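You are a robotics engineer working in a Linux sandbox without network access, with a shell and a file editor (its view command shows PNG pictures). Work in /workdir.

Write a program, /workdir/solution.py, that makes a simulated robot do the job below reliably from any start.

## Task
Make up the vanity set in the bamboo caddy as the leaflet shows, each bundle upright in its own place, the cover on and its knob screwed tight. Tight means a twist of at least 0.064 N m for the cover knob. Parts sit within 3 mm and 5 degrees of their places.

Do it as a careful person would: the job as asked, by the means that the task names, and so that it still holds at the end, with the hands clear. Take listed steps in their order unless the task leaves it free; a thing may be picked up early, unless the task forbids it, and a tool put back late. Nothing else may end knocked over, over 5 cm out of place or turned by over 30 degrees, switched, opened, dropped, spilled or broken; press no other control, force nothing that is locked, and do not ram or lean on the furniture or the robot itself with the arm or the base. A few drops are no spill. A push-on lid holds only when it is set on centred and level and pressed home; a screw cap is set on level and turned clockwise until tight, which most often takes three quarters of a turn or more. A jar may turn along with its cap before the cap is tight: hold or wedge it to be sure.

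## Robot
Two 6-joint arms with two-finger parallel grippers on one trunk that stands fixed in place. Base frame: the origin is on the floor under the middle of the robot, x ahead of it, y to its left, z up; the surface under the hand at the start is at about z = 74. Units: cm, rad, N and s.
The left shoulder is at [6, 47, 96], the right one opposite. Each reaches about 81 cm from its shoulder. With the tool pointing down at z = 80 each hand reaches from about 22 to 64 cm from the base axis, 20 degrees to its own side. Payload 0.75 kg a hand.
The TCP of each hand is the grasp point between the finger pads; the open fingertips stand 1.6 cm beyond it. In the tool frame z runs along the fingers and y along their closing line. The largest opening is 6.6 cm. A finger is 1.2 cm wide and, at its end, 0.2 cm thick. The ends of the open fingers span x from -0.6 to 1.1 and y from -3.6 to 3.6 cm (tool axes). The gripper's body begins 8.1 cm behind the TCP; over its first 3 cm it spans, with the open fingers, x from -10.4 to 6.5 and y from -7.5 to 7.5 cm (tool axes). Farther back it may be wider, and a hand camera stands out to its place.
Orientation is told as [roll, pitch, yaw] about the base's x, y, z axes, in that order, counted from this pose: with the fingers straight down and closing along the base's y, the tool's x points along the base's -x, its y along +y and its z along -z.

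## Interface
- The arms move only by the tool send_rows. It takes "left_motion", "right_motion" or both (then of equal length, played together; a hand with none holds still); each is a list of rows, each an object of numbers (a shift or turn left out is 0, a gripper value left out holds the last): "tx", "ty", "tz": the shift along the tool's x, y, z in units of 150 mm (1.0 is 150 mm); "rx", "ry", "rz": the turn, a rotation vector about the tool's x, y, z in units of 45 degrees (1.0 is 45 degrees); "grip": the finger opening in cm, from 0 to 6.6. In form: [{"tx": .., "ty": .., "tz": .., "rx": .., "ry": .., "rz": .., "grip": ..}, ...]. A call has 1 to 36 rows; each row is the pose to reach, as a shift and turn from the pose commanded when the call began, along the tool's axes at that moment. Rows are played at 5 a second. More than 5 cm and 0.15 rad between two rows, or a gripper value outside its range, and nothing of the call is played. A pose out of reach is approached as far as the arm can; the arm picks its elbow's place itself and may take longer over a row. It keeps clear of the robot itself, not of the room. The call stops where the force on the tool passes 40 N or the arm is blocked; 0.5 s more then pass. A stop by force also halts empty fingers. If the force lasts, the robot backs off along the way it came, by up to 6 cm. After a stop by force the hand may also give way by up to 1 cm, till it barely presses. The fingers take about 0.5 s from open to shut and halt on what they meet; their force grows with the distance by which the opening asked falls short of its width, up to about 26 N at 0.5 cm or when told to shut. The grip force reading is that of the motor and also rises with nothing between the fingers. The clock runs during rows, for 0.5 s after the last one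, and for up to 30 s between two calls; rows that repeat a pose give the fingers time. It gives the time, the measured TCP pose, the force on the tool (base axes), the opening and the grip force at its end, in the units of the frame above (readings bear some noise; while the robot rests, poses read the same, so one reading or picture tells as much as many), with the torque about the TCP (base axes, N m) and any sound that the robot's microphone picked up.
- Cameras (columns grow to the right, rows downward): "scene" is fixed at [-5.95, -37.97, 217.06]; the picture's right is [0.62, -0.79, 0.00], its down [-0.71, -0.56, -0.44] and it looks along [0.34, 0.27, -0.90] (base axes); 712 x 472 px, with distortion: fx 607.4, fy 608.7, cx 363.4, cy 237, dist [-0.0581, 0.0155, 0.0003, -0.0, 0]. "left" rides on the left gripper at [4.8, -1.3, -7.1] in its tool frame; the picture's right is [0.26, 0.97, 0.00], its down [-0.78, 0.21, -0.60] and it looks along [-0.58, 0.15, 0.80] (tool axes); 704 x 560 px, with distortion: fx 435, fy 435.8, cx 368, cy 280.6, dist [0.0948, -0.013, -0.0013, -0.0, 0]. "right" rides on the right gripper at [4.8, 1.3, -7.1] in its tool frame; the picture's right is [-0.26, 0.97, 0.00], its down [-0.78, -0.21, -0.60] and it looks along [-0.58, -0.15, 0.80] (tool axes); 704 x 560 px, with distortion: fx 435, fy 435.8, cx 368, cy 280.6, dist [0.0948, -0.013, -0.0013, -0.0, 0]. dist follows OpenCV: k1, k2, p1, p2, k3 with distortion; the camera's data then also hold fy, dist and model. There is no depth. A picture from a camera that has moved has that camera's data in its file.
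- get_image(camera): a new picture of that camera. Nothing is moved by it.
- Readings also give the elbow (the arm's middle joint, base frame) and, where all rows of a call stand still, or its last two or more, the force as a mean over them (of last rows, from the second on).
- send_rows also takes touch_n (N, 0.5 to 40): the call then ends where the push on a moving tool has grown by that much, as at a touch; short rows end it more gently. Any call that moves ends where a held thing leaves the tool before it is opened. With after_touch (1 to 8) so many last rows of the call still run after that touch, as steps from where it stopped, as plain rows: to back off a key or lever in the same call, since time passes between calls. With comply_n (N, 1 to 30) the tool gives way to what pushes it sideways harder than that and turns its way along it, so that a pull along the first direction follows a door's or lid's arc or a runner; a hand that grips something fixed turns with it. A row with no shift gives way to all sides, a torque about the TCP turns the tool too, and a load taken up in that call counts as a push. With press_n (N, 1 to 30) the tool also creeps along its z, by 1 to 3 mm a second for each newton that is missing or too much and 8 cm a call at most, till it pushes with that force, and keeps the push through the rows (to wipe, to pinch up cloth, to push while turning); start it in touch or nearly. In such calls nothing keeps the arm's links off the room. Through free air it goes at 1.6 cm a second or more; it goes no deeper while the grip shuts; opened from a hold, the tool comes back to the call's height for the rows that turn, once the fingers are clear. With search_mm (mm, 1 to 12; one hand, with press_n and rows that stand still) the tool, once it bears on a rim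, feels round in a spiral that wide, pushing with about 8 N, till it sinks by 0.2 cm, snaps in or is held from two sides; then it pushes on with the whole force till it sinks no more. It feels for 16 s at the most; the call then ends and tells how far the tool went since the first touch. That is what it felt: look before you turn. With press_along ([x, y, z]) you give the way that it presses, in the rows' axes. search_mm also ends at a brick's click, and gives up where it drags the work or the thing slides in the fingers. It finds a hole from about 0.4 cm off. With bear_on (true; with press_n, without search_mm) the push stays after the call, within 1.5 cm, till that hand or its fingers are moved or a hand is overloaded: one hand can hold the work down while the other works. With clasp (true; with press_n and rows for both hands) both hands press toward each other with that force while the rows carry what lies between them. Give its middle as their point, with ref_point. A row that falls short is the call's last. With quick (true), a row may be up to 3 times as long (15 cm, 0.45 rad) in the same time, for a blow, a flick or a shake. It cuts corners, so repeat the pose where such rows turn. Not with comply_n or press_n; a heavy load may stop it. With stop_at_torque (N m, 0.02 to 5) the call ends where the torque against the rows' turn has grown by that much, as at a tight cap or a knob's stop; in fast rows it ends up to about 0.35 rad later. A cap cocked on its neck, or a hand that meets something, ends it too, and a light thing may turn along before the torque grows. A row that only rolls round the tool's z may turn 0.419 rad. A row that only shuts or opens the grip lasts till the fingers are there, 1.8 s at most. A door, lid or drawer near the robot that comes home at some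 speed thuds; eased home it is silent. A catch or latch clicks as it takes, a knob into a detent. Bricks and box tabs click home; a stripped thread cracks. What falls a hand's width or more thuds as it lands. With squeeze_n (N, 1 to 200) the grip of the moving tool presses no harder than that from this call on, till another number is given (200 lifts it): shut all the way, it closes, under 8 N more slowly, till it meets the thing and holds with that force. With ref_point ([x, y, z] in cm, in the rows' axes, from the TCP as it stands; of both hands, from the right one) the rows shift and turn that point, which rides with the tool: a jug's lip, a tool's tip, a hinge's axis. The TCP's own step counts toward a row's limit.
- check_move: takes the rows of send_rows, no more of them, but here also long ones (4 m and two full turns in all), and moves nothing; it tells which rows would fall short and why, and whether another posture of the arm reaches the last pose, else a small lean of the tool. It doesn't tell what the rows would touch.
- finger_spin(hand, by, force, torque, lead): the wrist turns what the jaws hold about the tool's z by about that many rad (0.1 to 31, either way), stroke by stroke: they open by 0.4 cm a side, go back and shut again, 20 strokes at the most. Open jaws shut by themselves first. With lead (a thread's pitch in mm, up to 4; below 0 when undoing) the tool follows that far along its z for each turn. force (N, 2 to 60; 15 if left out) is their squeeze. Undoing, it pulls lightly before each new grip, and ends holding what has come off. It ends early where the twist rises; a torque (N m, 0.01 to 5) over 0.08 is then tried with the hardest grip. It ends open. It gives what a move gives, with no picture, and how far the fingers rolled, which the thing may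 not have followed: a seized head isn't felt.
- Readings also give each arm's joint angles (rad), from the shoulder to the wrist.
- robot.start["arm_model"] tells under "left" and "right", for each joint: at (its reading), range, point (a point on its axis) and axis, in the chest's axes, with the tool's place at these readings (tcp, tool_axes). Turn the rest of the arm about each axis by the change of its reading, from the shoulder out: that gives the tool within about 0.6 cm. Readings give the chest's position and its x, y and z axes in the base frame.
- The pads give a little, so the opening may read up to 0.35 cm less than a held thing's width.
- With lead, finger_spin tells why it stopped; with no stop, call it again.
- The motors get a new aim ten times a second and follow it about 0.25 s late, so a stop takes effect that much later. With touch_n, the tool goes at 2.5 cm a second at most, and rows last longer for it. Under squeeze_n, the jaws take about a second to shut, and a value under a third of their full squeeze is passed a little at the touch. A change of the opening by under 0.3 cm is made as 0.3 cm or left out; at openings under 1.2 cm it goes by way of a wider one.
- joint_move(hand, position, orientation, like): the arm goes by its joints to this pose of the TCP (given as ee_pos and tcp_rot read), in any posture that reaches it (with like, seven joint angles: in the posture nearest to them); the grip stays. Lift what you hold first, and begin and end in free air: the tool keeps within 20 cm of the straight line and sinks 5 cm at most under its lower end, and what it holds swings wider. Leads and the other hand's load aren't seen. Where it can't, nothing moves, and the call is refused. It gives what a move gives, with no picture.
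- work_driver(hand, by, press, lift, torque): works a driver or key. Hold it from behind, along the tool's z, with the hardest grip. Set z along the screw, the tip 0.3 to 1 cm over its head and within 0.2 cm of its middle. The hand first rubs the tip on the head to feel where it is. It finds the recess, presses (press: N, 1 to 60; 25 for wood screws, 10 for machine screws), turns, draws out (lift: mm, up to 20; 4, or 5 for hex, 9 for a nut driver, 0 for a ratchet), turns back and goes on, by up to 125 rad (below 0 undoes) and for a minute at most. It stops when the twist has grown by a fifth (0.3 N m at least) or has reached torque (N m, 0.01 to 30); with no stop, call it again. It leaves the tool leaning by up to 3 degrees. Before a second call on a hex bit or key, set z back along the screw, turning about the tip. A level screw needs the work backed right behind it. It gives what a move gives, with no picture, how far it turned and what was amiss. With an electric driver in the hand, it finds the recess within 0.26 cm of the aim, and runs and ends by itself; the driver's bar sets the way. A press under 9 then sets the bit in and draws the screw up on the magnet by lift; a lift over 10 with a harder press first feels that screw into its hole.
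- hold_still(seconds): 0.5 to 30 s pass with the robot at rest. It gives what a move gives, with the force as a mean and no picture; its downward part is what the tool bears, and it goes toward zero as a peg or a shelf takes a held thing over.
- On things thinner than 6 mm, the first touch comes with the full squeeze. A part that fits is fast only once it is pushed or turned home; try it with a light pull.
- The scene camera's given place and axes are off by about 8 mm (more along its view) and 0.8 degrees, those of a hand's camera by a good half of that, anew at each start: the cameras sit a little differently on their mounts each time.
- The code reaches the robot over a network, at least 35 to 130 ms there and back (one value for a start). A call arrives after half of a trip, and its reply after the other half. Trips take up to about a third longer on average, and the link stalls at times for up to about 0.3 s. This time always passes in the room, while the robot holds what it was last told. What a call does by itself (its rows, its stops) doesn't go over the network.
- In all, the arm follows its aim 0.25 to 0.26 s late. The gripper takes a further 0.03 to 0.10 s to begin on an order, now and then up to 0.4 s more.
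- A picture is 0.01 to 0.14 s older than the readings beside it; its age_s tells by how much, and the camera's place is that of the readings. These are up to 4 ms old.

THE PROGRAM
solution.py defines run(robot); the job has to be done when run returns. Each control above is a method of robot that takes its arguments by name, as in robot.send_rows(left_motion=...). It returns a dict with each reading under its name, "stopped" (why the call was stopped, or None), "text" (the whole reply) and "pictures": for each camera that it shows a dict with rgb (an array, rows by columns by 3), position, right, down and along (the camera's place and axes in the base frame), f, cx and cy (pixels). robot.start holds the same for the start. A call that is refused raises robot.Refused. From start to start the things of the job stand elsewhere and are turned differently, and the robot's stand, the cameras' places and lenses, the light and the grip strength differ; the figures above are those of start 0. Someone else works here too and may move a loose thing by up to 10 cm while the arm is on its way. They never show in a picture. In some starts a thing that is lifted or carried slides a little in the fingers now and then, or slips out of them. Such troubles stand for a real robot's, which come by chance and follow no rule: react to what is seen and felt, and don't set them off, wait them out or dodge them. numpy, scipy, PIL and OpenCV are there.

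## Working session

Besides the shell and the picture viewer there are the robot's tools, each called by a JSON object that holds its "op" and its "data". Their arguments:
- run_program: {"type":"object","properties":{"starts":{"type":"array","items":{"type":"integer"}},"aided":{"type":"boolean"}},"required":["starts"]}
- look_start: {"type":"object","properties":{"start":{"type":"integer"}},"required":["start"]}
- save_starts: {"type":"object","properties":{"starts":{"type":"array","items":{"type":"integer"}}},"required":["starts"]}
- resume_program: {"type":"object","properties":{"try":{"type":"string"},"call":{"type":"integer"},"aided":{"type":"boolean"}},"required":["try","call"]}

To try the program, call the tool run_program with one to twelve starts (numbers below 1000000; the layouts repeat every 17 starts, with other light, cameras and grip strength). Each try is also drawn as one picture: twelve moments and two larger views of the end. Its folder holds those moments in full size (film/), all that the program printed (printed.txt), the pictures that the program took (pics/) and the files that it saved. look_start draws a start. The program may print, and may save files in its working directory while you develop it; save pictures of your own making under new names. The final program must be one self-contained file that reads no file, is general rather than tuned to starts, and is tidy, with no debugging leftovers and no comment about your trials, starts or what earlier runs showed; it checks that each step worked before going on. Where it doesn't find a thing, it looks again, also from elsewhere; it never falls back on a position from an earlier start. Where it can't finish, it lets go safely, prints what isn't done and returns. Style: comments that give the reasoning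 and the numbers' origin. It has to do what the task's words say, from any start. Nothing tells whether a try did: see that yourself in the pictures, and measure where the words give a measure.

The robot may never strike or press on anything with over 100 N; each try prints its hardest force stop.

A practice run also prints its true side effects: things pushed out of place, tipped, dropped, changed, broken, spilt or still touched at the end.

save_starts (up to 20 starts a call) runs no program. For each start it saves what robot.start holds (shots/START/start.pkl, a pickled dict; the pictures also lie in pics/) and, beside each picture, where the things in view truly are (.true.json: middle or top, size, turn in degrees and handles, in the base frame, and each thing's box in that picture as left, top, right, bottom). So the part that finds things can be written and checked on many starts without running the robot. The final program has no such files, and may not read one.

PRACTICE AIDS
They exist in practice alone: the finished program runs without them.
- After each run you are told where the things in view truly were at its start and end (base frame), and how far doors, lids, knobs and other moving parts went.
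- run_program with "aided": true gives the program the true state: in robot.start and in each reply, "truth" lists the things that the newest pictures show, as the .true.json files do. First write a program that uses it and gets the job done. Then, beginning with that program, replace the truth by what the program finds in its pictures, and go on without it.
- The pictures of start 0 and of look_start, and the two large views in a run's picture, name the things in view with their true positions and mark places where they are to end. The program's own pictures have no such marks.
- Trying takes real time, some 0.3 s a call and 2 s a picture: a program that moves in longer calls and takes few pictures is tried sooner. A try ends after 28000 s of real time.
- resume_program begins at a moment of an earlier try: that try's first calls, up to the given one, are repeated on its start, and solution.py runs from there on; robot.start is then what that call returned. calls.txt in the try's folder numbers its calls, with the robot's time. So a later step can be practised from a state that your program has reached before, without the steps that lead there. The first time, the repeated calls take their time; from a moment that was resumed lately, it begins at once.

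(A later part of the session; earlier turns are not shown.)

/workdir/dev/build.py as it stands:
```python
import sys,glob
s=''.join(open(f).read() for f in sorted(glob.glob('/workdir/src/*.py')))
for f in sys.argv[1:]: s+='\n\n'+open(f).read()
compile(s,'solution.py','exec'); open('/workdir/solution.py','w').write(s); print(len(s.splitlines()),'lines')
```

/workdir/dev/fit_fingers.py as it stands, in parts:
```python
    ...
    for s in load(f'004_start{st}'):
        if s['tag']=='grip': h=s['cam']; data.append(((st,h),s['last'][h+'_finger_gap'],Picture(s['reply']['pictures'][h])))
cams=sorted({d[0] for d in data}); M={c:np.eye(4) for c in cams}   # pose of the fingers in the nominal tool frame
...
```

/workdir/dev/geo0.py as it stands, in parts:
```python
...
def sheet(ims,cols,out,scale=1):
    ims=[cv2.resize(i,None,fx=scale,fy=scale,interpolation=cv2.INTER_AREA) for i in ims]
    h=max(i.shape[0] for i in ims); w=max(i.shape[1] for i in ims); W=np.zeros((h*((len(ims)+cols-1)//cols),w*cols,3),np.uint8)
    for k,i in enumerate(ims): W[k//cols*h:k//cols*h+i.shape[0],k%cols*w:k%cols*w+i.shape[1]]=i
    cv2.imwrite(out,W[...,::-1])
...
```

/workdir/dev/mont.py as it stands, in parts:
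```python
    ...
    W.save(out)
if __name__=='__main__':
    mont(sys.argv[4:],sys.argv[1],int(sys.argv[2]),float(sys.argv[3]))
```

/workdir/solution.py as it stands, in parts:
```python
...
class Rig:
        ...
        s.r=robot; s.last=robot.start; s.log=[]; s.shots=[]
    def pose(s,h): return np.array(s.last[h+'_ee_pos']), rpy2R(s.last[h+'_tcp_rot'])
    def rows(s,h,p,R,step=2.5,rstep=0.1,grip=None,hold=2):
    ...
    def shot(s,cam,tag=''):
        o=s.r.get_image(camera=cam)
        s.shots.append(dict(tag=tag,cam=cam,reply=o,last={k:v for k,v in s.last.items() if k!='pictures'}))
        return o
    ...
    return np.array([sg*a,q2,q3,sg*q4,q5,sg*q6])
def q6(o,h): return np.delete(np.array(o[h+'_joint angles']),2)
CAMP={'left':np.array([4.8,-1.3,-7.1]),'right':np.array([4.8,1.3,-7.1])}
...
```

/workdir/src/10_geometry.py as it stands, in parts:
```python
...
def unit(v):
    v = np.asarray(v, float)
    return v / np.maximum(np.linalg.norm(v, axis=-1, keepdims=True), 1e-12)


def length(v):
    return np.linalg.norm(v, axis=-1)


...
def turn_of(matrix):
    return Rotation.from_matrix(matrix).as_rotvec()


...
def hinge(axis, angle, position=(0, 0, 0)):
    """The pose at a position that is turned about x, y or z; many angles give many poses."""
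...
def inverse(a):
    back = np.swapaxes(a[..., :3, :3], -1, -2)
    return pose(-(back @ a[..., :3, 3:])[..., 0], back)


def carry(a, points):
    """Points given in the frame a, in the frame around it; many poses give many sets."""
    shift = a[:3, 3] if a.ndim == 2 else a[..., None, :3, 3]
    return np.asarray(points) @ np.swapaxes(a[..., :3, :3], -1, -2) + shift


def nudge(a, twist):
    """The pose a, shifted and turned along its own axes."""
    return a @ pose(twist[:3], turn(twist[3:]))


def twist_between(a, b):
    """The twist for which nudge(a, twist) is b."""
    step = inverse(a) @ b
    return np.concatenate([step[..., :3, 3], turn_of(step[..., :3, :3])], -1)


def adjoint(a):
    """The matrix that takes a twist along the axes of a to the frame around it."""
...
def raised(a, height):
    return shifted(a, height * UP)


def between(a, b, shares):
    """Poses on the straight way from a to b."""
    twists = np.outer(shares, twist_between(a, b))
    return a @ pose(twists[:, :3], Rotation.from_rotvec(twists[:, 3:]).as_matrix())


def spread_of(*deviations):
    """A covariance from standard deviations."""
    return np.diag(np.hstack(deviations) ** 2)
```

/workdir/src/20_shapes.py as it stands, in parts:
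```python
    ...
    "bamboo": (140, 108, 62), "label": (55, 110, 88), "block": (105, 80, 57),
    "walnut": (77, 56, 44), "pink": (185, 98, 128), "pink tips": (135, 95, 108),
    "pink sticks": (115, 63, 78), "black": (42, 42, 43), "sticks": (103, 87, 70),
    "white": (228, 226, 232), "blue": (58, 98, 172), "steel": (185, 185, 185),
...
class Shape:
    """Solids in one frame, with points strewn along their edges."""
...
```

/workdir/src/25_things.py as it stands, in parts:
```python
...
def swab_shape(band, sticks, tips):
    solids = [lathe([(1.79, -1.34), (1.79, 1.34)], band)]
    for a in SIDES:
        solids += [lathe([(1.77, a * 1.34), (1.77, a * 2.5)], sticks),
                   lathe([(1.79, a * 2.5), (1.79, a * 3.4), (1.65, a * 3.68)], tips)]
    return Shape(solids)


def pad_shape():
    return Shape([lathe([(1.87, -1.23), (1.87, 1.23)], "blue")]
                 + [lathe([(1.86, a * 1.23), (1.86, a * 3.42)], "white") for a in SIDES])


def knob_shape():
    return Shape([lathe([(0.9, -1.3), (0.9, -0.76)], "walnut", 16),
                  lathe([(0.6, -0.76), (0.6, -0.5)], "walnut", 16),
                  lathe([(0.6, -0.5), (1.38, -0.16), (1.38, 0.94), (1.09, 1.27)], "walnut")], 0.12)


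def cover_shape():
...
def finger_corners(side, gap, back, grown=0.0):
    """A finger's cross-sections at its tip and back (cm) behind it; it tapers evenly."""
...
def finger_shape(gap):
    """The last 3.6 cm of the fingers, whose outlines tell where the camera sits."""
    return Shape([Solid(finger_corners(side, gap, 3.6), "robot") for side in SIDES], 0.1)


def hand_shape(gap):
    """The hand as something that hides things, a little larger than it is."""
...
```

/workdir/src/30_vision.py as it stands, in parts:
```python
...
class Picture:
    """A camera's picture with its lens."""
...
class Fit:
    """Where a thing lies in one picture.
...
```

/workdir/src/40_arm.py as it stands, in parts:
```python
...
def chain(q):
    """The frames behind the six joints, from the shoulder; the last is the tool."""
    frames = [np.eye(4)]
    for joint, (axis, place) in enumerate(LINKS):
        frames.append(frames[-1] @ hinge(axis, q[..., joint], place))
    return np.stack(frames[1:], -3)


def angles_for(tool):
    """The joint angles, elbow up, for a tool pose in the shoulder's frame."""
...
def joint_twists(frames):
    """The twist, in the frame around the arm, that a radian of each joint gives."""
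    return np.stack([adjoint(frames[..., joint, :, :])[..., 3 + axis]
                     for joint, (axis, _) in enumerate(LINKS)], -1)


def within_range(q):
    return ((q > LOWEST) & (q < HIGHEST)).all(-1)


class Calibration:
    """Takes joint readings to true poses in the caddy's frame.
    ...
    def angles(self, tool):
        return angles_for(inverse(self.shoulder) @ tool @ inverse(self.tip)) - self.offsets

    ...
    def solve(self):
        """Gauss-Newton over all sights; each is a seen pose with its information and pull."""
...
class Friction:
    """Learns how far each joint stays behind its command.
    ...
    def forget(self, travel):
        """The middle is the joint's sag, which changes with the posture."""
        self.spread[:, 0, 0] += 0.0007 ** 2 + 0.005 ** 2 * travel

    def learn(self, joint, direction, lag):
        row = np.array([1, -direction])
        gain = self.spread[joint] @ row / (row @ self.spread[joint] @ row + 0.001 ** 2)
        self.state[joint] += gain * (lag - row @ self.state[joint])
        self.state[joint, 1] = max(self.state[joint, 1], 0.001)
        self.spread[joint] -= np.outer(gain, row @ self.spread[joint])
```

```bash
cd /workdir; cat > src/45_motion.py <<'E'


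class Trouble(Exception):
    """A step did not go as planned; the job goes on from what is then seen."""


class Arm:
    """Moves one arm by joint paths, with the joints' friction made up for."""

    # N m for a radian between command and reading, from pushing on the mat.
    STIFFNESS = np.array([21.0, 130.0, 113.0, 5.2, 18.0, 5.2])

    def __init__(self, robot, side):
        self.robot, self.side = robot, side
        self.sign = 1 if side == "right" else -1
        self.shoulder = pose((6, -47 * self.sign, 96))
        self.park = np.array([0.22 * self.sign, -0.43, 2.1, 0, 1.48, 0.22 * self.sign])
        self.friction, self.model, self.load = Friction(), None, None
        self.read(robot.start)
        self.command = self.q.copy()

    def read(self, reply):
        # The third of the seven readings is a blank; the left arm counts its rolls the other way.
        self.q = np.delete(reply[self.side + "_joint angles"], 2) * [self.sign, 1, 1, self.sign, 1, self.sign]
        self.gap, self.reply = reply[self.side + "_finger_gap"], reply

    @property
    def tool(self):
        return self.model.tool(self.q)

    def send(self, commands, grip=None, **options):
        """Play joint commands as rows, each told from the pose commanded before the call."""
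        for first in range(0, len(commands), 36):
            part = np.array(commands[first:first + 36])
            steps = twist_between(chain(self.command)[-1], chain(part)[:, -1]) / np.repeat([15, np.pi / 4], 3)
            rows = [dict(zip(("tx", "ty", "tz", "rx", "ry", "rz"), map(float, step))) for step in steps]
            if grip is not None:
                rows = [dict(row, grip=float(grip)) for row in rows]
            self.read(self.robot.send_rows(**{self.side + "_motion": rows}, **options))
            self.command = part[-1]
            if self.reply["stopped"]:
                self.command = self.q - self.friction.lag(0)
                self.friction.forget(4.0)
                raise Trouble(f"the {self.side} arm was stopped: {self.reply['stopped']}")

    def follow(self, path, step=3.5, grip=None, free=True):
        """Go along a dense joint path, step cm a row at most, easing in and out."""
        path = np.vstack([self.q, path])
        tools = chain(path)[:, -1]
        moves = twist_between(tools[:-1], tools[1:])
        # A row may be 5 cm or 0.15 rad long, so a radian counts as 36 cm.
        way = np.r_[0, np.cumsum(np.maximum(length(moves[:, :3]), 36 * length(moves[:, 3:])) + 1e-9)]
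        count = int(np.ceil(way[-1] / step)) + 3
        speeds = np.minimum(1, np.minimum(np.arange(1, count + 1), np.arange(count, 0, -1)) ** 1.5 / 6)
        marks = way[-1] * np.cumsum(speeds) / speeds.sum()
        rows = np.array([np.interp(marks, way, joint) for joint in path.T]).T
        self.friction.forget(length(rows[-1] - self.q))
        dragged, command, direction, commands = self.q, self.command, np.zeros(6), []
        for row in rows:
            moving = np.abs(row - dragged) > np.where(direction * (row - dragged) > 0, 0, 0.001)
            direction = np.where(moving, np.sign(row - dragged), direction)
            dragged = np.where(moving, row, dragged)
            # A joint that turns round gets across its band in two rows.
            wanted = row - self.friction.lag(direction)
            reach = np.abs(row - rows[max(len(commands) - 1, 0)]) + 0.015 if commands else 0.015
            command = np.where(direction != 0, command + np.clip(wanted - command, -reach - 0.01, reach + 0.01), command)
            commands.append(command)
        self.send(commands + [command] * 2, grip)
        for joint in np.flatnonzero(direction) if free else ():
            self.friction.learn(joint, direction[joint], self.q[joint] - command[joint])

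    def straight(self, target, start=None):
        """The joint path on which the tool goes straight to a pose."""
        start = self.tool if start is None else start
        twist = twist_between(start, target)
        count = int(length(twist[:3]) / 0.5 + length(twist[3:]) / 0.05) + 2
        return self.model.angles(between(start, target, np.linspace(0, 1, count)))

    def line(self, target, step=1.5, **options):
        path = self.straight(target)
        if not ((path > LOWEST - 0.12) & (path < HIGHEST + 0.03)).all():
            raise Trouble(f"the {self.side} arm does not reach")
        self.follow(path, step, **options)

    def aim(self, target, point=np.zeros(3), within=0.04):
        """Bring a point of the tool over its place in the target pose, to within so many cm.

        The big joints stick and slip by about 1 mm, so the wrist, with a third
        of their lever, takes out what they leave, at the cost of a slight lean.
        """
        goal = carry(target, point)
        for attempt in range(6):
            tool = self.tool
            miss = np.r_[goal - carry(tool, point), turn_of(target[:3, :3] @ tool[:3, :3].T)]
            if length(miss[:2]) < within and abs(miss[2]) < 0.15 and length(miss[3:]) < 0.02:
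                return
            change = self.model.angles(target) - self.q
            free = np.abs(change) > (0.003 if attempt < 3 else 0.008)
            free[3:] = True
            slopes = adjoint(pose(-carry(tool, point))) @ joint_twists(self.model.frames(self.q))
            weight = 1 / np.array([0.02, 0.02, 0.2, 0.015, 0.015, 0.005])
            change = np.zeros(6)
            change[free] = np.linalg.lstsq(weight[:, None] * slopes[:, free], weight * miss, rcond=None)[0]
            self.follow([self.q + change], 1.0)

    def grip(self, gap, squeeze=200):
        self.send([self.command] * 3, gap, squeeze_n=squeeze)
        for _ in range(4):
            before = self.gap
            if abs(before - gap) < 0.1:
                break
            self.send([self.command] * 2)
            if abs(self.gap - before) < 0.02:
                break

    def mount(self):
        """The camera's pose on the tool, as the robot tells it."""
        start = self.robot.start
        axes = Rotation.from_euler("xyz", start[self.side + "_tcp_rot"]).as_matrix() @ FINGERS_DOWN
        return inverse(pose(start[self.side + "_ee_pos"], axes)) @ Picture(start["pictures"][self.side]).told_pose
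E
cat > src/50_room.py <<'E'


# ---------------------------------------------------------------------------
# Keeping clear: the arm as balls, all else as boxes and cylinders.
# ---------------------------------------------------------------------------

class Blocks:
    """Obstacles, each a (pose, half sizes, round) triple."""

    def __init__(self, blocks):
        self.blocks = [(inverse(place).astype(np.float32), np.array(half, np.float32), is_round,
                        place[2, 3] + np.abs(place[2, :3]) @ half) for place, half, is_round in blocks]

    def distance(self, points, radii=0.0):
        """The gap (cm) from each ball to the nearest block or the table; 4 at most."""
        points = np.asarray(points, np.float32)
        radii = np.broadcast_to(radii, points.shape[:-1])
        low = points[..., 2] - radii
        gap = np.minimum(low - TABLE_TOP, 4.0)
        for back, half, is_round, top in self.blocks:
            near = low < top + 4
            out = np.abs(carry(back, points[near]))
            if is_round:
                out[:, 0], out[:, 1] = length(out[:, :2]), -9
            out -= half
            gap[near] = np.minimum(gap[near], length(np.maximum(out, 0)) + np.minimum(out.max(1), 0) - radii[near])
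        return gap


def block(xs, ys, zs):
    low, high = np.array([xs, ys, zs], float).T
    return pose((low + high) / 2), np.abs(high - low) / 2, False


MAT_BLOCK = block((-28, 28), (-14, 16), (-2, 0))
FIXED_BLOCKS = ([MAT_BLOCK]
                + [block((-8.1, 8.1), (a * 2.2, a * 2.9), (0, CADDY_RIM)) for a in SIDES]
                + [block((a * 7.4, a * 8.1), (-2.9, 2.9), (0, CADDY_RIM)) for a in SIDES]
                + [block((a * 6.7, a * 8.8), (-3.6, 3.6), (0, 0.95)) for a in SIDES]
                + [block((-8, 8), (-2.8, 2.8), (0, CADDY_FLOOR))]
                + [block((x - 1.1, x + 1.1), (y - 2.8, y + 2.8), (0, HOLDER_RIM)) for x, y in HOLDERS])


def finger_points(gap):
    """Points on the fingers, closer together than a divider is thick plus twice the margin."""
    points = []
    for side in SIDES:
        tip, back = finger_corners(side, gap, 7.2).reshape(2, 4, 3)
        points += [ring for share in np.linspace(0, 1, 11) ** 1.3 for corners in [tip + share * (back - tip)]
                   for ring in (corners, (corners + corners[[1, 3, 0, 2]]) / 2)]
    return np.vstack(points)


def hand_balls(gap, sign):
    """Rows of (x, y, z, radius) in the tool's frame: carriages, rail, bracket, camera, motor."""
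    return np.array([(x, a * (gap / 2 + 2.6), -6.6, 1.7) for a in SIDES for x in (-1.3, 0.4)]
                    + [(x, y, -10.3, 2.4) for y in (-4.8, -1.6, 1.6, 4.8) for x in (-1.3, 1.0)]
                    + [(-5, 0, -11.2, 2.6), (-8, 0, -10.6, 2.8), (5.0, 1.3 * sign, -8.0, 1.8),
                       (0, 0, -14.5, 3.6), (0, 0, -19.5, 3.8)])


def arm_balls(arm, q, gap):
    """Centres and radii of the balls of an arm, without its fingers, at one or many postures."""
    frames = arm.model.frames(q)
    hand = hand_balls(gap, arm.sign)
    forearm = [(0, 0, z) for z in np.linspace(0, 25, 6)]
    upper = [(0, 0, z) for z in np.linspace(0, 30, 6)]
    centres = [carry(frames[..., 5, :, :], hand[:, :3]), carry(frames[..., 2, :, :], forearm),
               carry(frames[..., 1, :, :], upper)]
    return np.concatenate(centres, -2), np.r_[hand[:, 3], [4.0] * 6, [5.0] * 6]
E
cat > src/55_cell.py <<'E'


# ---------------------------------------------------------------------------
# What the robot knows of the table, and how it looks at it.
# ---------------------------------------------------------------------------

class Thing:
    """A loose part: its pose (None while it is not found) and how sure that is."""

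    def __init__(self, name, kind, shape, half, is_round):
        self.name, self.kind, self.shape = name, kind, shape
        self.half, self.is_round = np.array(half), is_round
        self.place, self.spread = None, None
        self.holder, self.held = None, None

    def now(self):
        return self.holder.tool @ self.held if self.holder else self.place

    def block(self):
        return self.now(), self.half, self.is_round

    def skin(self):
        """Points on the outline of its block, at most about a cm apart."""
        if self.is_round:
            ring = np.array([(np.cos(a), np.sin(a)) for a in np.arange(12) * np.pi / 6])
        else:
            xs, ys = (np.linspace(-1, 1, int(2 * h) + 2) for h in self.half[:2])
            ring = np.array([(x, y) for x in xs for y in ys if max(abs(x), abs(y)) == 1])
        return np.array([(x, y, z) for x, y in ring for z in np.linspace(-1, 1, 4)]) * self.half


class View:
    """A picture, the camera's pose, and the covariance of that pose's twist in the caddy's frame."""

    def __init__(self, picture, camera, spread, hands):
        self.picture, self.camera, self.spread, self.hands = picture, camera, spread, hands


class Cell:
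    """The two arms, the board and the parts."""

    def __init__(self, robot):
        self.robot, self.rng = robot, np.random.default_rng(0)
        self.arms = [Arm(robot, "left"), Arm(robot, "right")]
        divider = Shape([box((-0.2, 0.2), (-2.15, 2.15), (-3.3, 3.3), "walnut")])
        self.dividers = [Thing(name, "divider", divider, (0.2, 2.15, 3.3), False)
                         for name in ("first divider", "second divider")]
        self.bundles = [
            Thing("pink swabs", "bundle", swab_shape("pink", "pink sticks", "pink tips"), (1.85, 1.85, 3.75), True),
            Thing("pad stack", "bundle", pad_shape(), (1.85, 1.85, 3.45), True),
            Thing("black swabs", "bundle", swab_shape("black", "sticks", "black"), (1.85, 1.85, 3.75), True)]
        self.cover = Thing("cover", "cover", cover_shape(), (8.1, 2.9, 3.0), False)
        self.knob = Thing("knob", "knob", knob_shape(), (1.4, 1.4, 1.3), True)
        self.things = self.dividers + self.bundles + [self.cover, self.knob]
        self.leaflet = None

    def other(self, arm):
        return self.arms[arm is self.arms[0]]

    def scenery(self, but=None):
        """[(shape, pose)] of all that is known, but for the board or one thing."""
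        return ([(shape, np.eye(4)) for shape in (TABLE, BOARD) if shape is not but]
                + [(t.shape, t.now()) for t in self.things if t is not but and t.now() is not None])

    def look(self, arm):
        """Take a picture with a hand camera; the board in it refines the arm's calibration."""
        picture = Picture(self.robot.get_image(camera=arm.side)["pictures"][arm.side])
        camera, spread = arm.model.camera(arm.q)
        hands = [(hand_shape(a.gap), a.tool) for a in self.arms]
        fit = Fit(picture, camera, BOARD, np.eye(4), self.scenery(BOARD) + hands, spread, self.rng)
        if fit.count > 40 and fit.support > 0.45:
            arm.model.board_sights.append((arm.q, *fit.sight()))
            arm.model.solve()
            camera = inverse(nudge(fit.seen, fit.twist))
            spread = np.linalg.inv(fit.information + fit.stiffness)
            hands[self.arms.index(arm)] = hand_shape(arm.gap), camera @ inverse(arm.model.mount)
        view = View(picture, camera, spread, hands)
        view.board, view.arm = fit, arm
        return view

    def seat_camera(self, view):
        """Find the fingers' outlines, which tell where the camera sits on the hand."""
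        arm = view.arm
        model = arm.model
        tool = view.camera @ inverse(model.mount)
        spread = adjoint(model.mount) @ model.spread[18:, 18:] @ adjoint(model.mount).T
        fit = Fit(view.picture, view.camera, finger_shape(arm.gap), tool, self.scenery(),
                  2 * spread + spread_of([0.01] * 3, [0.001] * 3), self.rng)
        if fit.count > 40 and fit.support > 0.5:
            model.finger_sights.append(fit.sight())
            model.solve()
        return fit

    def fit(self, thing, view, spread):
        """Fit a thing in one view and, if its edges are there, move it to where they are."""
        place = thing.place
        if thing.holder:
            place = view.camera @ inverse(thing.holder.model.mount) @ thing.held if view.arm is thing.holder else thing.now()
        back = adjoint(inverse(place))
        blur = back @ view.spread @ back.T * (not (thing.holder and view.arm is thing.holder))
        fit = Fit(view.picture, view.camera, thing.shape, place, self.scenery(thing) + view.hands,
                  spread + blur, self.rng)
        if fit.count > 15 and fit.support > 0.3:
            blend = np.linalg.inv(np.eye(6) + fit.information @ blur)
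            thing.spread = np.linalg.inv(np.linalg.inv(spread) + blend @ fit.information)
            twist = thing.spread @ blend @ fit.pull
            if thing.holder:
                thing.held = nudge(thing.held, twist)
            else:
                thing.place = nudge(thing.place, twist)
        return fit

    # -- keeping clear ------------------------------------------------------

    def blocks(self, *but):
        things = [t.block() for t in self.things if t not in but and t.place is not None and not t.holder]
        return Blocks(FIXED_BLOCKS + things + ([self.leaflet] if self.leaflet else []))

    def room(self, arm, path, blocks, gap=None):
        """For each posture, the least gap (cm) of the fingers, and that of the arm's bulk."""
        gap = arm.gap if gap is None else gap
        centres, radii = arm_balls(arm, path, gap)
        others, other_radii = arm_balls(self.other(arm), self.other(arm).q, OPEN)
        tips = carry(arm.model.tool(path), finger_points(gap))
        other_tips = carry(self.other(arm).tool, [(0, y, z) for y in (-3, 0, 3) for z in (0, -3)])
        others, other_radii = np.vstack([others, other_tips]), np.r_[other_radii, [3.0] * 6]
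        own, own_radii = np.concatenate([centres, tips[..., ::20, :]], -2), np.r_[radii, [1.0] * len(tips[0, ::20])]
        apart = length(own[..., None, :] - others) - own_radii[:, None] - other_radii
        # The robot keeps its arms apart by itself, so leave it 2 cm more.
        return blocks.distance(tips).min(-1), np.minimum(blocks.distance(centres, radii).min(-1), apart.min((-1, -2)) - 2)

    def route(self, arm, start, end, load=None, held=None):
        """A clear joint path between two postures: the lowest of a few arches."""
        blocks = self.blocks(load)
        for height in (0, 0.05, 0.1, 0.16, 0.24, 0.35, 0.5):
            for arch in ((0, -1, 0, 0, 0, 0), (0, -1.6, 1.1, 0, 0.5, 0))[:1 + (height > 0)]:
                corners = [start, start + height * np.array(arch), end + height * np.array(arch), end]
                path = np.vstack([np.linspace(a, b, int(np.abs(b - a) @ [40, 40, 30, 15, 15, 8]) + 2)
                                  for a, b in zip(corners, corners[1:])])
                fingers, bulk = self.room(arm, path, blocks)
                room = np.minimum(fingers, bulk)
                if load:
                    room = np.minimum(room, blocks.distance(carry(arm.model.tool(path) @ held, load.skin())).min(-1))
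                # The arm trails and cuts corners by up to 2 cm; its ends are as clear as they are.
                places = arm.model.tool(path)[:, :3, 3]
                wanted = np.minimum(2.2, np.minimum(*[room[i] - 0.3 + 0.3 * length(places - places[i]) for i in (0, -1)]))
                if (room > wanted).all():
                    return path
        return None

    def travel(self, arm, q, grip=None):
        load = arm.load
        path = self.route(arm, arm.q, q, load, load and load.held)
        if path is None:
            raise Trouble(f"no clear way for the {arm.side} arm")
        arm.follow(path, 2.8 if load else 3.6, grip)
E
python3 - <<'E'
p='/workdir/src/30_vision.py'; s=open(p).read()
s+='''
    def sight(self):
        """The thing's pose from the camera, with the information and pull about a twist from there."""
        return nudge(self.seen, self.twist), self.information, self.pull - self.information @ self.twist
'''
open(p,'w').write(s)
E
cat > dev/aid.py <<'E'
import pickle, time
np.set_printoptions(linewidth=200,suppress=True,precision=2)
NAMES={'pink swabs':'pink','pad stack':'blue','black swabs':'black','cover':'clear','knob':'knob'}
def truth_setup(robot):
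    c=Cell(robot); T=robot.start['truth']; cad=[t for t in T if 'caddy' in t['name']][0]
    c.base=inverse(hinge(Z,np.radians(cad['yaw']),[*cad['centre'][:2],74.9]))
    for a in c.arms: a.model=Calibration(c.base@a.shoulder,a.mount())
    for d,(x,y) in zip(c.dividers,HOLDERS): d.place=pose((x,y,3.6))
    for t in c.things[2:]:
        u=[u for u in T if NAMES[t.name] in u['name']][0]
        t.place=c.base@hinge(Z,np.radians(u['yaw']),np.array(u['centre'])-(0,0,.4*(t is c.cover)))@hinge(Y,np.radians(u['tilt']))
    for t in c.things: t.spread=spread_of([.2,.2,.03],[.01,.01,.03])
    c.leaflet=block((-40,40),(26,40),(0,26)); c.shots=[]
    return c
def overlay(view,fits,name,s=1):
    pic=view.picture; im=(255*(pic.rgb/255)**.8).astype(np.uint8)
    for f in fits:
        if f is None or not f.count: continue
        for p,g in zip(f.found.pixels,f.good):
            x,y=np.round(p).astype(int); im[y:y+2,x:x+2]=(0,255,0) if g else (255,0,0)
    cv2.imwrite(name+'.jpg',im[...,::-1])
def keep(c,view,tag):
    c.shots.append(dict(tag=tag,side=view.arm.side,rgb=view.picture.rgb.astype(np.uint8),lens=(view.picture.focal,view.picture.centre,view.picture.dist),camera=view.camera,spread=view.spread,
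       tools=[h[1] for h in view.hands],gaps=[a.gap for a in c.arms],qs=[a.q for a in c.arms],mount=view.arm.model.mount,things={t.name:t.now() for t in c.things}))
def view_pose(c,arm,target,dist,lean=None,spin=None,n=400,minroom=3):
    rng=c.rng; R=Rotation.from_rotvec(np.c_[rng.uniform(-1.1,1.1,(n,2)),np.zeros(n)]).as_matrix()@hinge(Z,rng.uniform(-np.pi,np.pi,n))[:,:3,:3]@FINGERS_DOWN
    along=(R@arm.model.mount[:3,:3]@unit([0,-.25,1])); P=pose(np.array(target)-dist*along-R@arm.model.mount[:3,3],R)
    q=arm.model.angles(P); ok=within_range(q)&(abs(q[:,3])<1.6); q,P,along=q[ok],P[ok],along[ok]
    f,b=c.room(arm,q,c.blocks()); ok=np.minimum(f,b)>minroom
    return q[ok],P[ok],along[ok]
def calibrate(c,arm,n=7):
    done=[]
    for i in range(n):
        q,P,al=view_pose(c,arm,(c.rng.uniform(-6,6),2,2),[36,34,30,28,26,28,24,24][i],minroom=3.9)
        score=np.min([length((q-d)*[1,1,1,.7,1,.4]) for d in done],0) if done else -length(q-arm.q)
        q=q[np.argmax(np.minimum(score,1.0)-.15*length(q-arm.q))]; done.append(q)
        c.travel(arm,q,grip=(6.6,6.6,4.0,6.6,3.0,6.6,6.6,6.6)[i]); v=c.look(arm); f=c.seat_camera(v) if i<5 else None
        print(arm.side,i,'board',v.board.count,round(v.board.support,2),v.board.twist*[1,1,1,57,57,57],'fingers',f and (f.count,round(f.support,2),f.twist*[1,1,1,57,57,57]),'lag',(arm.q-q)*1000)
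        overlay(v,[v.board,f],f'cal_{arm.side}{i}'); keep(c,v,'cal')
    print(arm.model.errors.reshape(4,6)*[1,1,1,1,1,1]); print(np.sqrt(np.diag(arm.model.spread)).reshape(4,6)*10); print(arm.friction.state.T*1000)
E
cat > dev/e1.py <<'E'
def run(robot):
    c=truth_setup(robot); L,R=c.arms
    for a in c.arms: c.travel(a,a.park)
    for a in c.arms:
        calibrate(c,a); c.travel(a,a.park)
    # settle accuracy at work poses
    for k in range(8):
        P=pose((c.rng.uniform(-3,15),c.rng.uniform(-5,5),13))@hinge(Y,c.rng.uniform(.2,.9))@hinge(Z,np.pi*(k%2))@pose(axes=FINGERS_DOWN)
        q=R.model.angles(P)
        if not within_range(q): print('skip',q); continue
        c.travel(R,q); pt=np.array([0,0,4.]); e=lambda T:np.r_[carry(R.tool,pt)-carry(T,pt),57*length(twist_between(R.tool,T)[3:])]
        e0=e(P); t=R.reply['time']; R.aim(P,pt); e1=e(P); t1=R.reply['time']-t
        P2=raised(P,-2.5); R.line(P2); e2=e(P2); t=R.reply['time']; R.aim(P2,pt); e3=e(P2); t2=R.reply['time']-t
        P3=raised(R.tool,-.8); R.line(P3,.5); e4=e(P3)
        v=c.look(R); keep(c,v,'work')
        print('travel',e0,'aim',e1,round(t1,1),'down',e2,'aim',e3,round(t2,1),'down',e4,'| seen',v.board.twist[:3],v.board.support.round(2),R.friction.state.T.ravel()*1000)
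    # the left camera looks at the right hand
    P=pose((8,-3,16))@hinge(Y,.5)@pose(axes=FINGERS_DOWN)
    for k,spin in enumerate((0,1.57)):
        q=R.model.angles(P); q[5]=spin; c.travel(R,q)
        qs,_,al=view_pose(c,L,carry(R.tool,(0,0,-7)),32,n=3000); c.travel(L,qs[np.argmax(al[:,2])]); v=c.look(L); keep(c,v,'hand')
    pickle.dump(c.shots,open('shots.pkl','wb'))
E
python3 dev/build.py dev/aid.py dev/e1.py
cat > dev/fake.py <<'E'
"""A kinematic stand-in for the robot, to catch slips in the code before a real try."""
import sys,os,json,pickle,numpy as np
os.makedirs('/tmp/fake',exist_ok=True); os.chdir('/tmp/fake')
G={}; exec(compile(open('/workdir/solution.py').read(),'/workdir/solution.py','exec'),G); globals().update(G)
class Fake:
    class Refused(Exception): pass
    def __init__(s,st):
        s.start=pickle.load(open(f'/workdir/shots/{st}/start.pkl','rb')); s.start['truth']=json.load(open(f'/workdir/shots/{st}/pics/000_scene.true.json'))['things']
        s.o=dict(s.start); s.calls=0
    def send_rows(s,**k):
        s.calls+=1
        for h,sg in (('left',-1),('right',1)):
            if h+'_motion' not in k: continue
            m=np.array([sg,1,1,sg,1,sg]); T=chain(np.delete(s.o[h+'_joint angles'],2)*m)[-1]; prev=T
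            assert len(k[h+'_motion'])<=36
            for r in k[h+'_motion']:
                P=nudge(T,np.array([r[a] for a in('tx','ty','tz','rx','ry','rz')])*np.repeat([15,np.pi/4],3)); d=twist_between(prev,P); prev=P
                assert length(d[:3])<5 and length(d[3:])<.15,d
                if 'grip' in r: s.o[h+'_finger_gap']=r['grip']
            s.o[h+'_joint angles']=np.insert(angles_for(P)*m,2,0); s.o['time']+=.2*len(k[h+'_motion'])+.5
        return dict(s.o)
    def get_image(s,camera): return dict(s.o,pictures=s.start['pictures'])
if __name__=='__main__':
    r=Fake(int(sys.argv[1])); G['run'](r); print('calls',r.calls,'time',r.o['time'])
E
export OMP_NUM_THREADS=1 OPENBLAS_NUM_THREADS=1; time python3 dev/fake.py 3 2>&1 | tail -30
```

```text
1114 lines
 [ 0.8   0.8   0.8   0.04  0.04  0.04]
 [ 0.24  0.14  0.07  0.02  0.02  0.01]]
[[ 1.12  4.87 -3.4  -2.43  1.42  2.88]
 [ 1.19  4.88  3.41  2.58  1.42  2.88]]
right 0 board 500 0.1 [-1.76 -3.85 -0.57 -1.58  0.26 -0.46] fingers (296, np.float64(0.72), array([-0.34,  0.4 , -0.11, -0.07, -0.03, -0.26])) lag [  8.34  23.2  -16.23  12.97  -0.11  -0.1 ]
right 1 board 500 0.08 [-8.43 -5.51  3.54  2.21  2.92  5.81] fingers (296, np.float64(0.72), array([ 0.  , -0.  , -0.  , -0.03,  0.01, -0.02])) lag [  0.17 -15.87  11.08   0.27  -0.    11.21]
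right 2 board 500 0.12 [ 1.19 -4.09 -2.26 -2.37 -1.96  1.1 ] fingers (351, np.float64(0.04), array([-0., -0., -0., -0., -0., -0.])) lag [ 0.01 11.81 -8.25 -9.07  6.15  0.26]
right 3 board 241 0.1 [-5.35 -4.86 -4.6  -7.77  3.76 -0.87] fingers (296, np.float64(0.73), array([ 0.  , -0.  , -0.  , -0.01,  0.  , -0.01])) lag [ 0.    0.28 -0.19  6.83  0.12  0.01]
right 4 board 500 0.14 [-3.69  1.34  2.69  4.29  0.04  4.25] fingers (353, np.float64(0.02), array([ 0., -0., -0., -0., -0.,  0.])) lag [ -5.84 -10.14   7.08  -5.66  -4.32   0.  ]
right 5 board 500 0.16 [ 2.53  8.33  1.02  6.49 -1.82 -1.56] fingers None lag [-0.09  8.86 -6.19  5.09  3.53  0.  ]
right 6 board 500 0.1 [-1.09 -1.1   1.04  0.43  0.3   1.86] fingers None lag [ 4.86 -7.83  5.47  0.1  -2.94 -7.39]
[[ 0.    0.    0.    0.    0.    0.  ]
 [ 0.    0.    0.    0.    0.    0.  ]
 [ 0.    0.    0.    0.    0.    0.  ]
 [-0.44 -0.25 -0.05  0.   -0.    0.  ]]
[[20.   20.    8.    0.12  0.12  0.25]
 [ 0.4   0.15  0.15  0.8   0.4   0.5 ]
 [ 0.8   0.8   0.8   0.04  0.04  0.04]
 [ 0.31  0.18  0.09  0.02  0.03  0.01]]
[[ 1.74 -3.2   2.23  2.29 -1.13 -2.56]
 [ 1.87  3.43  2.39  2.29  1.21  2.76]]
travel [-0.26 -0.04 -0.17  0.37] aim [-0.03  0.02 -0.06  0.12] 6.8 down [ 0.07  0.02 -0.07  0.05] aim [ 0.   -0.02 -0.04  0.18] 1.7 down [ 0.01 -0.01 -0.01  0.01] | seen [ 2.13  0.88 -2.25] 0.15 [-0.65  0.98  0.9   0.97 -0.95 -0.92  1.    1.    1.    1.    1.    1.  ]
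travel [-0.05 -0.04  0.04  0.19] aim [ 0.   -0.01  0.02  0.24] 1.7 down [ 0.07  0.05 -0.04  0.15] aim [-0.01  0.   -0.01  0.3 ] 1.7 down [ 0.   -0.01 -0.01  0.01] | seen [ 5.07 -1.83 -2.3 ] 0.25 [-0.5   1.    0.85  0.9  -0.86 -0.95  1.    1.    1.    1.    1.    1.  ]
travel [-0.03 -0.01  0.09  0.13] aim [-0.03 -0.01  0.09  0.13] 0.0 down [ 0.06  0.02 -0.09  0.14] aim [-0.   -0.01 -0.08  0.25] 1.7 down [ 0.   -0.01 -0.03  0.03] | seen [-7.01 -5.89  1.06] 0.32 [-0.47  0.83  1.    0.92 -1.   -0.92  1.    1.    1.    1.    1.    1.  ]
travel [-0.04 -0.02  0.04  0.17] aim [-0.    0.01  0.03  0.21] 1.7 down [ 0.06  0.03 -0.05  0.14] aim [-0.01 -0.01 -0.03  0.27] 1.7 down [ 0.   -0.01 -0.01  0.01] | seen [ 5.52  3.43 -1.42] 0.15 [-0.53  1.    0.86  0.91 -0.86 -0.95  1.    1.    1.    1.    1.    1.  ]
travel [-0.03 -0.04  0.05  0.09] aim [ 0.   -0.    0.04  0.22] 1.7 down [ 0.06  0.05 -0.05  0.1 ] aim [-0.01 -0.   -0.04  0.3 ] 1.7 down [ 0.02  0.01 -0.02  0.06] | seen [3.87 6.95 0.76] 0.15 [-0.57  1.    0.87  0.78 -0.88 -0.93  1.    1.    1.    1.    1.    1.  ]
travel [0.   0.04 0.12 0.12] aim [0.   0.04 0.12 0.12] 0.0 down [ 0.04 -0.   -0.12  0.11] aim [ 0.04 -0.   -0.12  0.11] 0.0 down [ 0.01 -0.01 -0.03  0.03] | seen [-0.47 -2.39 -0.89] 0.24 [-0.99  0.8   1.    1.   -1.   -1.    1.    1.    1.    1.    1.    1.  ]
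travel [ 0.04 -0.01  0.08  0.08] aim [ 0.03 -0.02  0.08  0.06] 3.4 down [-0.02 -0.   -0.09  0.04] aim [-0.02 -0.   -0.09  0.04] 0.0 down [-0.01  0.   -0.02  0.01] | seen [-0.85  6.37  0.79] 0.3 [-1.    0.85  1.    0.87 -0.86 -0.87  1.    1.    1.    1.    1.    1.  ]
travel [-0.08 -0.03  0.15  0.24] aim [-0.01  0.02  0.13  0.27] 1.7 down [ 0.08  0.02 -0.16  0.17] aim [-0.01  0.   -0.12  0.28] 1.7 down [ 0.01 -0.02 -0.04  0.04] | seen [ 6.    5.7  -1.89] 0.13 [-0.56  0.87  0.87  0.92 -0.93 -0.95  1.    1.    1.    1.    1.    1.  ]
calls 70 time 210.79999999999993
real	0m9.203s
user	0m9.115s
sys	0m0.274s
```

```bash
cd /workdir; python3 - <<'E'
p='/workdir/src/45_motion.py'; s=open(p).read()
a=s.index('    def send(self'); b=s.index('    def straight(')
s=s[:a]+'''    def send(self, commands, grip=None, **options):
        """Play joint commands as rows, each told from the pose commanded before the call."""
        commands = np.vstack([self.command, commands])
        commands = np.vstack([np.linspace(a, b, int(way / 4.5) + 2)[1:]
                              for a, b, way in zip(commands, commands[1:], strides(commands))])
        for part in np.array_split(commands, -(-len(commands) // 36)):
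            steps = twist_between(chain(self.command)[-1], chain(part)[:, -1]) / np.repeat([15, np.pi / 4], 3)
            rows = [dict(zip(("tx", "ty", "tz", "rx", "ry", "rz"), map(float, step))) for step in steps]
            if grip is not None:
                rows = [dict(row, grip=float(grip)) for row in rows]
            self.read(self.robot.send_rows(**{self.side + "_motion": rows}, **options))
            self.command = part[-1]
            if self.reply["stopped"]:
                self.command = self.q - self.friction.lag(0)
                self.friction.forget(4.0)
                raise Trouble(f"the {self.side} arm was stopped: {self.reply['stopped']}")

    def follow(self, path, step=3.5, grip=None, free=True):
        """Go along a dense joint path, step cm a row at most, easing in and out."""
        path = np.vstack([self.q, path])
        way = np.r_[0, np.cumsum(strides(path) + 1e-9)]
        count = int(np.ceil(way[-1] / step)) + (3 if way[-1] > 0.7 else 1)
        speeds = np.minimum(1, np.minimum(np.arange(1, count + 1), np.arange(count, 0, -1)) ** 1.5 / 5)
        marks = way[-1] * np.cumsum(speeds) / speeds.sum()
        rows = np.array([np.interp(marks, way, joint) for joint in path.T]).T
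        self.friction.forget(length(rows[-1] - self.q))
        dragged, command, direction, commands = self.q, self.command, np.zeros(6), []
        for row in rows:
            # A joint keeps its command until it has to move by more than the readings' error.
            moving = np.abs(row - dragged) > np.where(direction * (row - dragged) > 0, 0, 0.001)
            direction = np.where(moving, np.sign(row - dragged), direction)
            dragged = np.where(moving, row, dragged)
            command = np.where(moving, row - self.friction.lag(direction), command)
            commands.append(command)
        self.send(commands + [command] * 2, grip)
        for joint in np.flatnonzero(direction) if free else ():
            self.friction.learn(joint, direction[joint], self.q[joint] - command[joint])

'''+s[b:]
s=s.replace('''class Arm:
''','''def strides(path):
    """How far the tool goes between postures; a row may be 5 cm or 0.15 rad, so a radian counts 36 cm."""
    tools = chain(path)[:, -1]
    moves = twist_between(tools[:-1], tools[1:])
    return np.maximum(length(moves[:, :3]), 36 * length(moves[:, 3:]))


class Arm:
''')
open(p,'w').write(s)
E
python3 dev/build.py dev/aid.py dev/e1.py; export OMP_NUM_THREADS=1 OPENBLAS_NUM_THREADS=1; time python3 dev/fake.py 3 2>&1 | tail -1
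```

```text
1118 lines
calls 70 time 204.4000000000001
real	0m8.748s
user	0m8.755s
sys	0m0.256s
```

{"op": "run_program", "data": {"starts": [3], "aided": true}}

```text
start 3: the program ran to its end; ended at 294 s after 154 calls; force stops 0; side effects: none; picture: runs/005_start3/film.png
truly, at the start (base frame, cm): divider middle [49.2, -13.7, 78.5], turned -87.0 degrees; divider middle [49.6, -19.7, 78.5], turned -87.0 degrees; pink swab bundle middle [30.6, 12.2, 78.6], turned 175.0 degrees; blue banded pad stack middle [57.4, 17.7, 78.3], turned 51.0 degrees; black swab bundle middle [46.4, 17.7, 78.6], turned -122.0 degrees; clear cover middle [53.9, 1.6, 78.3], turned -87.0 degrees; cover knob middle [31.9, -15.0, 76.2], turned 95.0 degrees; bamboo caddy middle [43.4, 1.0, 76.9], turned -87.0 degrees; vanity set kitting board middle [44.4, 1.0, 75.2], turned -87.0 degrees
truly, at the end (base frame, cm): divider middle [49.2, -13.7, 78.5], turned -87.0 degrees; divider middle [49.6, -19.7, 78.5], turned -87.0 degrees; pink swab bundle middle [30.6, 12.2, 78.6], turned 175.0 degrees; blue banded pad stack middle [57.4, 17.7, 78.3], turned 51.0 degrees; black swab bundle middle [46.4, 17.7, 78.6], turned -122.0 degrees; clear cover middle [53.9, 1.6, 78.3], turned -87.0 degrees; cover knob middle [31.9, -15.0, 76.2], turned 95.0 degrees; bamboo caddy middle [43.4, 1.0, 76.9], turned -87.0 degrees; vanity set kitting board middle [44.4, 1.0, 75.2], turned -87.0 degrees; vanity set leaflet middle [76.2, 1.3, 87.3], turned -75.0 degrees
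]
[[ 0.03 -0.54 -0.23 -0.   -0.   -0.  ]
 [ 0.   -0.01  0.    0.   -0.03 -0.05]
 [ 0.23  0.02 -0.01  0.   -0.   -0.  ]
 [-0.46 -0.26 -0.05 -0.   -0.    0.  ]]
[[7.27 8.25 2.75 0.03 0.04 0.18]
 [0.18 0.06 0.04 0.02 0.02 0.05]
 [0.28 0.27 0.63 0.02 0.02 0.04]
 [0.19 0.11 0.07 0.01 0.02 0.01]]
[[-0.13  2.87  2.28 -8.84  3.59  1.13]
 [ 2.39 10.24  6.98  5.44  2.33  1.4 ]]
travel [-0.18 -0.07 -0.62  1.05] aim [ 0.06 -0.05  0.14  0.21] 8.6 down [0.02 0.08 0.2  0.21] aim [-0.04  0.03 -0.09  0.43] 8.2 down [-0.02 -0.15  0.07  0.3 ] | seen [ 0.01  0.   -0.01] 0.76 [ 1.52  4.44  1.71  0.13 -0.36  1.86  3.57 11.75  5.16  2.54  1.46  3.96]
travel [-0.03  0.03 -0.17  0.38] aim [ 0.24 -0.1  -0.34  0.6 ] 8.4 down [ 0.1   0.02 -0.06  0.15] aim [-0.21  0.11  0.23  0.4 ] 8.1 down [ 0.01 -0.03 -0.25  0.12] | seen [ 0.01 -0.05 -0.04] 0.84 [-1.82 15.99 -4.55 -1.53  4.85  1.14  3.72 13.9   6.74  1.79  3.17  3.69]
travel [-0.12 -0.06  0.62  0.85] aim [ 0.   -0.08 -0.16  0.37] 8.2 down [ 0.17 -0.05 -0.34  0.69] aim [ 0.09 -0.18  0.08  0.25] 8.3 down [-0.03  0.13  0.14  0.64] | seen [-0.01  0.09  0.06] 0.83 [ 0.72  3.24  3.85  3.94 -2.08 -1.61  3.75 13.46  6.6   2.26  2.85  4.69]
travel [ 0.09 -0.08 -0.14  0.47] aim [-0.01 -0.01  0.14  0.3 ] 4.1 down [ 0.24 -0.02 -0.2   0.58] aim [ 0.11 -0.35 -0.02  0.89] 8.1 down [0.04 0.01 0.01 0.13] | seen [-0.03 -0.03  0.03] 0.74 [-0.2   6.68  0.07  0.93  5.79 -1.82  3.75 13.48  6.14  2.12  2.14  4.62]
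travel [0.05 0.02 0.1  0.17] aim [-0.   -0.03  0.07  0.45] 2.7 down [-0.09 -0.2  -0.04  0.31] aim [ 0.01  0.02 -0.12  0.4 ] 1.3 down [-0.02  0.15 -0.02  0.49] | seen [ 0.03 -0.   -0.02] 0.78 [-0.97  4.56  4.38  9.53  1.47 -4.28  3.55 13.48  6.08  2.05  2.14  4.64]
travel [-0.05 -0.07 -0.04  0.52] aim [-0.    0.01 -0.11  0.73] 2.7 down [-0.06 -0.07 -0.01  0.21] aim [0.02 0.01 0.21 0.6 ] 8.1 down [ 0.07  0.04 -0.    0.3 ] | seen [-0.01 -0.04 -0.  ] 0.81 [ 1.73  3.34  3.77  4.33  1.59 -1.3   3.58 13.44  6.08  2.    2.22  4.43]
travel [ 0.2   0.18 -0.15  0.24] aim [-0.06  0.02  0.    0.52] 8.2 down [-0.07  0.14  0.11  0.43] aim [ 0.08 -0.07 -0.07  0.6 ] 8.3 down [0.08 0.07 0.11 0.29] | seen [0.01 0.03 0.02] 0.79 [ 0.84  3.86  6.26  6.82 -5.06 -8.52  3.73 13.54  5.96  1.88  1.96  4.27]
travel [ 0.16 -0.07 -0.09  0.6 ] aim [ 0.01 -0.01  0.01  0.27] 2.8 down [-0.04  0.03 -0.01  0.1 ] aim [ 0.06  0.02 -0.32  0.16] 8.2 down [-0.01 -0.1   0.05  0.28] | seen [-0.01  0.02  0.05] 0.84 [-0.45  4.93  2.99  2.46  1.01 -4.17  3.73 13.52  5.98  2.02  2.02  4.47]
```

```bash
cd /workdir; head -36 runs/005_start3/printed.txt; cat > /tmp/l.py <<'E'
import pickle,cv2,numpy as np,sys
sys.path.insert(0,'/workdir/dev')
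from geo0 import sheet
S=pickle.load(open('/workdir/runs/005_start3/shots.pkl','rb'))
ims=[s['rgb'] for s in S if s['tag']=='hand']+[cv2.imread(f'/workdir/runs/005_start3/cal_{n}.jpg')[...,::-1] for n in ('left0','right2')]
sheet(ims,2,'/tmp/b3.png',1)
E
python3 /tmp/l.py
```

```text
left 0 board 500 0.79 [ 0.21  0.58  0.38  3.72  1.97 -3.84] fingers (292, np.float64(0.8), array([ 0.11, -0.25, -0.37,  0.25, -0.11,  0.68])) lag [-17.98  14.79 -11.19  -2.93   7.28 -24.5 ]
left 1 board 500 0.85 [ 0.11  0.02 -0.07 -0.06 -0.17  0.03] fingers (292, np.float64(0.72), array([0.  , 0.  , 0.  , 0.09, 0.03, 0.07])) lag [-2.17  1.95  2.35 -1.12 -2.2   4.32]
left 2 board 500 0.95 [ 0.03 -0.17 -0.18 -0.17  0.27 -0.12] fingers (351, np.float64(0.72), array([ 0.  ,  0.  , -0.  ,  0.02,  0.01,  0.04])) lag [  6.61  15.97 -28.47  11.54  15.74   5.62]
left 3 board 500 0.85 [-0.12  0.08 -0.08  0.08  0.1   0.21] fingers (292, np.float64(0.79), array([ 0.  ,  0.  , -0.  ,  0.02, -0.  ,  0.03])) lag [ 3.67 -6.49 18.09  1.93  4.76 -7.31]
left 4 board 500 0.79 [-0.01 -0.23 -0.09 -0.07  0.08 -0.02] fingers (354, np.float64(0.69), array([ 0.  , -0.  , -0.  , -0.01,  0.  ,  0.01])) lag [ -8.42 -10.36   4.55   4.3   -5.36  -9.82]
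left 5 board 500 0.89 [-0.05 -0.11 -0.03 -0.09  0.08 -0.  ] fingers None lag [ -1.84  -2.31   6.56 -10.63  11.04   3.14]
left 6 board 500 0.86 [ 0.02 -0.1   0.02 -0.03  0.01 -0.06] fingers None lag [  1.1   10.47 -11.95  -3.33   3.91   4.57]
[[-0.33  0.34  0.01 -0.   -0.01  0.  ]
 [ 0.01 -0.   -0.   -0.06  0.02 -0.03]
 [ 0.22  0.01  0.   -0.   -0.   -0.  ]
 [ 0.15 -0.1   0.41  0.    0.01 -0.01]]
[[6.27 8.7  2.29 0.03 0.03 0.18]
 [0.18 0.05 0.03 0.02 0.02 0.05]
 [0.29 0.29 0.58 0.02 0.02 0.04]
 [0.15 0.09 0.06 0.01 0.02 0.  ]]
[[-0.55  9.67 -9.74 -0.92 12.2   0.03]
 [ 2.48  8.33  4.07  4.3   2.72  4.46]]
right 0 board 500 0.79 [ 0.55 -0.18 -0.31 -2.46 -1.   -1.86] fingers (296, np.float64(0.74), array([-0.31,  0.38, -0.06, -0.13,  0.08, -0.26])) lag [14.47 10.33 -5.38  4.98  2.86 22.17]
right 1 board 500 0.77 [ 0.17 -0.19 -0.19 -0.19 -0.37 -0.07] fingers (296, np.float64(0.78), array([ 0.  ,  0.  , -0.  , -0.05,  0.02, -0.03])) lag [  9.09   8.59 -10.15  -5.17   7.09   2.37]
right 2 board 500 0.87 [-0.13  0.11  0.07  0.43  0.16 -0.07] fingers (351, np.float64(0.68), array([ 0.  ,  0.  , -0.  ,  0.02,  0.04, -0.03])) lag [-4.95  4.63 -7.73 -9.    3.69  0.6 ]
right 3 board 500 0.91 [-0.08 -0.12 -0.02  0.07 -0.06  0.1 ] fingers (296, np.float64(0.79), array([ 0.  , -0.  , -0.  , -0.05, -0.02, -0.05])) lag [ 4.96 -0.27  8.6  -1.2   5.82  0.79]
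right 4 board 500 0.88 [ 0.04  0.14  0.09  0.07  0.04 -0.09] fingers (353, np.float64(0.68), array([ 0.  ,  0.  , -0.  ,  0.05,  0.02, -0.  ])) lag [ 0.02 -5.84  1.22  2.03 -8.21 -5.09]
right 5 board 500 0.88 [ 0.28  0.15 -0.01  0.07 -0.2  -0.16] fingers None lag [ 1.48 -3.85 11.32 -1.51  0.9  20.83]
right 6 board 500 0.86 [0.04 0.01 0.01 0.08 0.08 0.07] fingers None lag [ -3.97   2.63  -5.69  -2.45  -1.07 -13.43]
[[ 0.03 -0.54 -0.23 -0.   -0.   -0.  ]
 [ 0.   -0.01  0.    0.   -0.03 -0.05]
 [ 0.23  0.02 -0.01  0.   -0.   -0.  ]
 [-0.46 -0.26 -0.05 -0.   -0.    0.  ]]
[[7.27 8.25 2.75 0.03 0.04 0.18]
 [0.18 0.06 0.04 0.02 0.02 0.05]
 [0.28 0.27 0.63 0.02 0.02 0.04]
 [0.19 0.11 0.07 0.01 0.02 0.01]]
[[-0.13  2.87  2.28 -8.84  3.59  1.13]
 [ 2.39 10.24  6.98  5.44  2.33  1.4 ]]
travel [-0.18 -0.07 -0.62  1.05] aim [ 0.06 -0.05  0.14  0.21] 8.6 down [0.02 0.08 0.2  0.21] aim [-0.04  0.03 -0.09  0.43] 8.2 down [-0.02 -0.15  0.07  0.3 ] | seen [ 0.01  0.   -0.01] 0.76 [ 1.52  4.44  1.71  0.13 -0.36  1.86  3.57 11.75  5.16  2.54  1.46  3.96]
travel [-0.03  0.03 -0.17  0.38] aim [ 0.24 -0.1  -0.34  0.6 ] 8.4 down [ 0.1   0.02 -0.06  0.15] aim [-0.21  0.11  0.23  0.4 ] 8.1 down [ 0.01 -0.03 -0.25  0.12] | seen [ 0.01 -0.05 -0.04] 0.84 [-1.82 15.99 -4.55 -1.53  4.85  1.14  3.72 13.9   6.74  1.79  3.17  3.69]
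```

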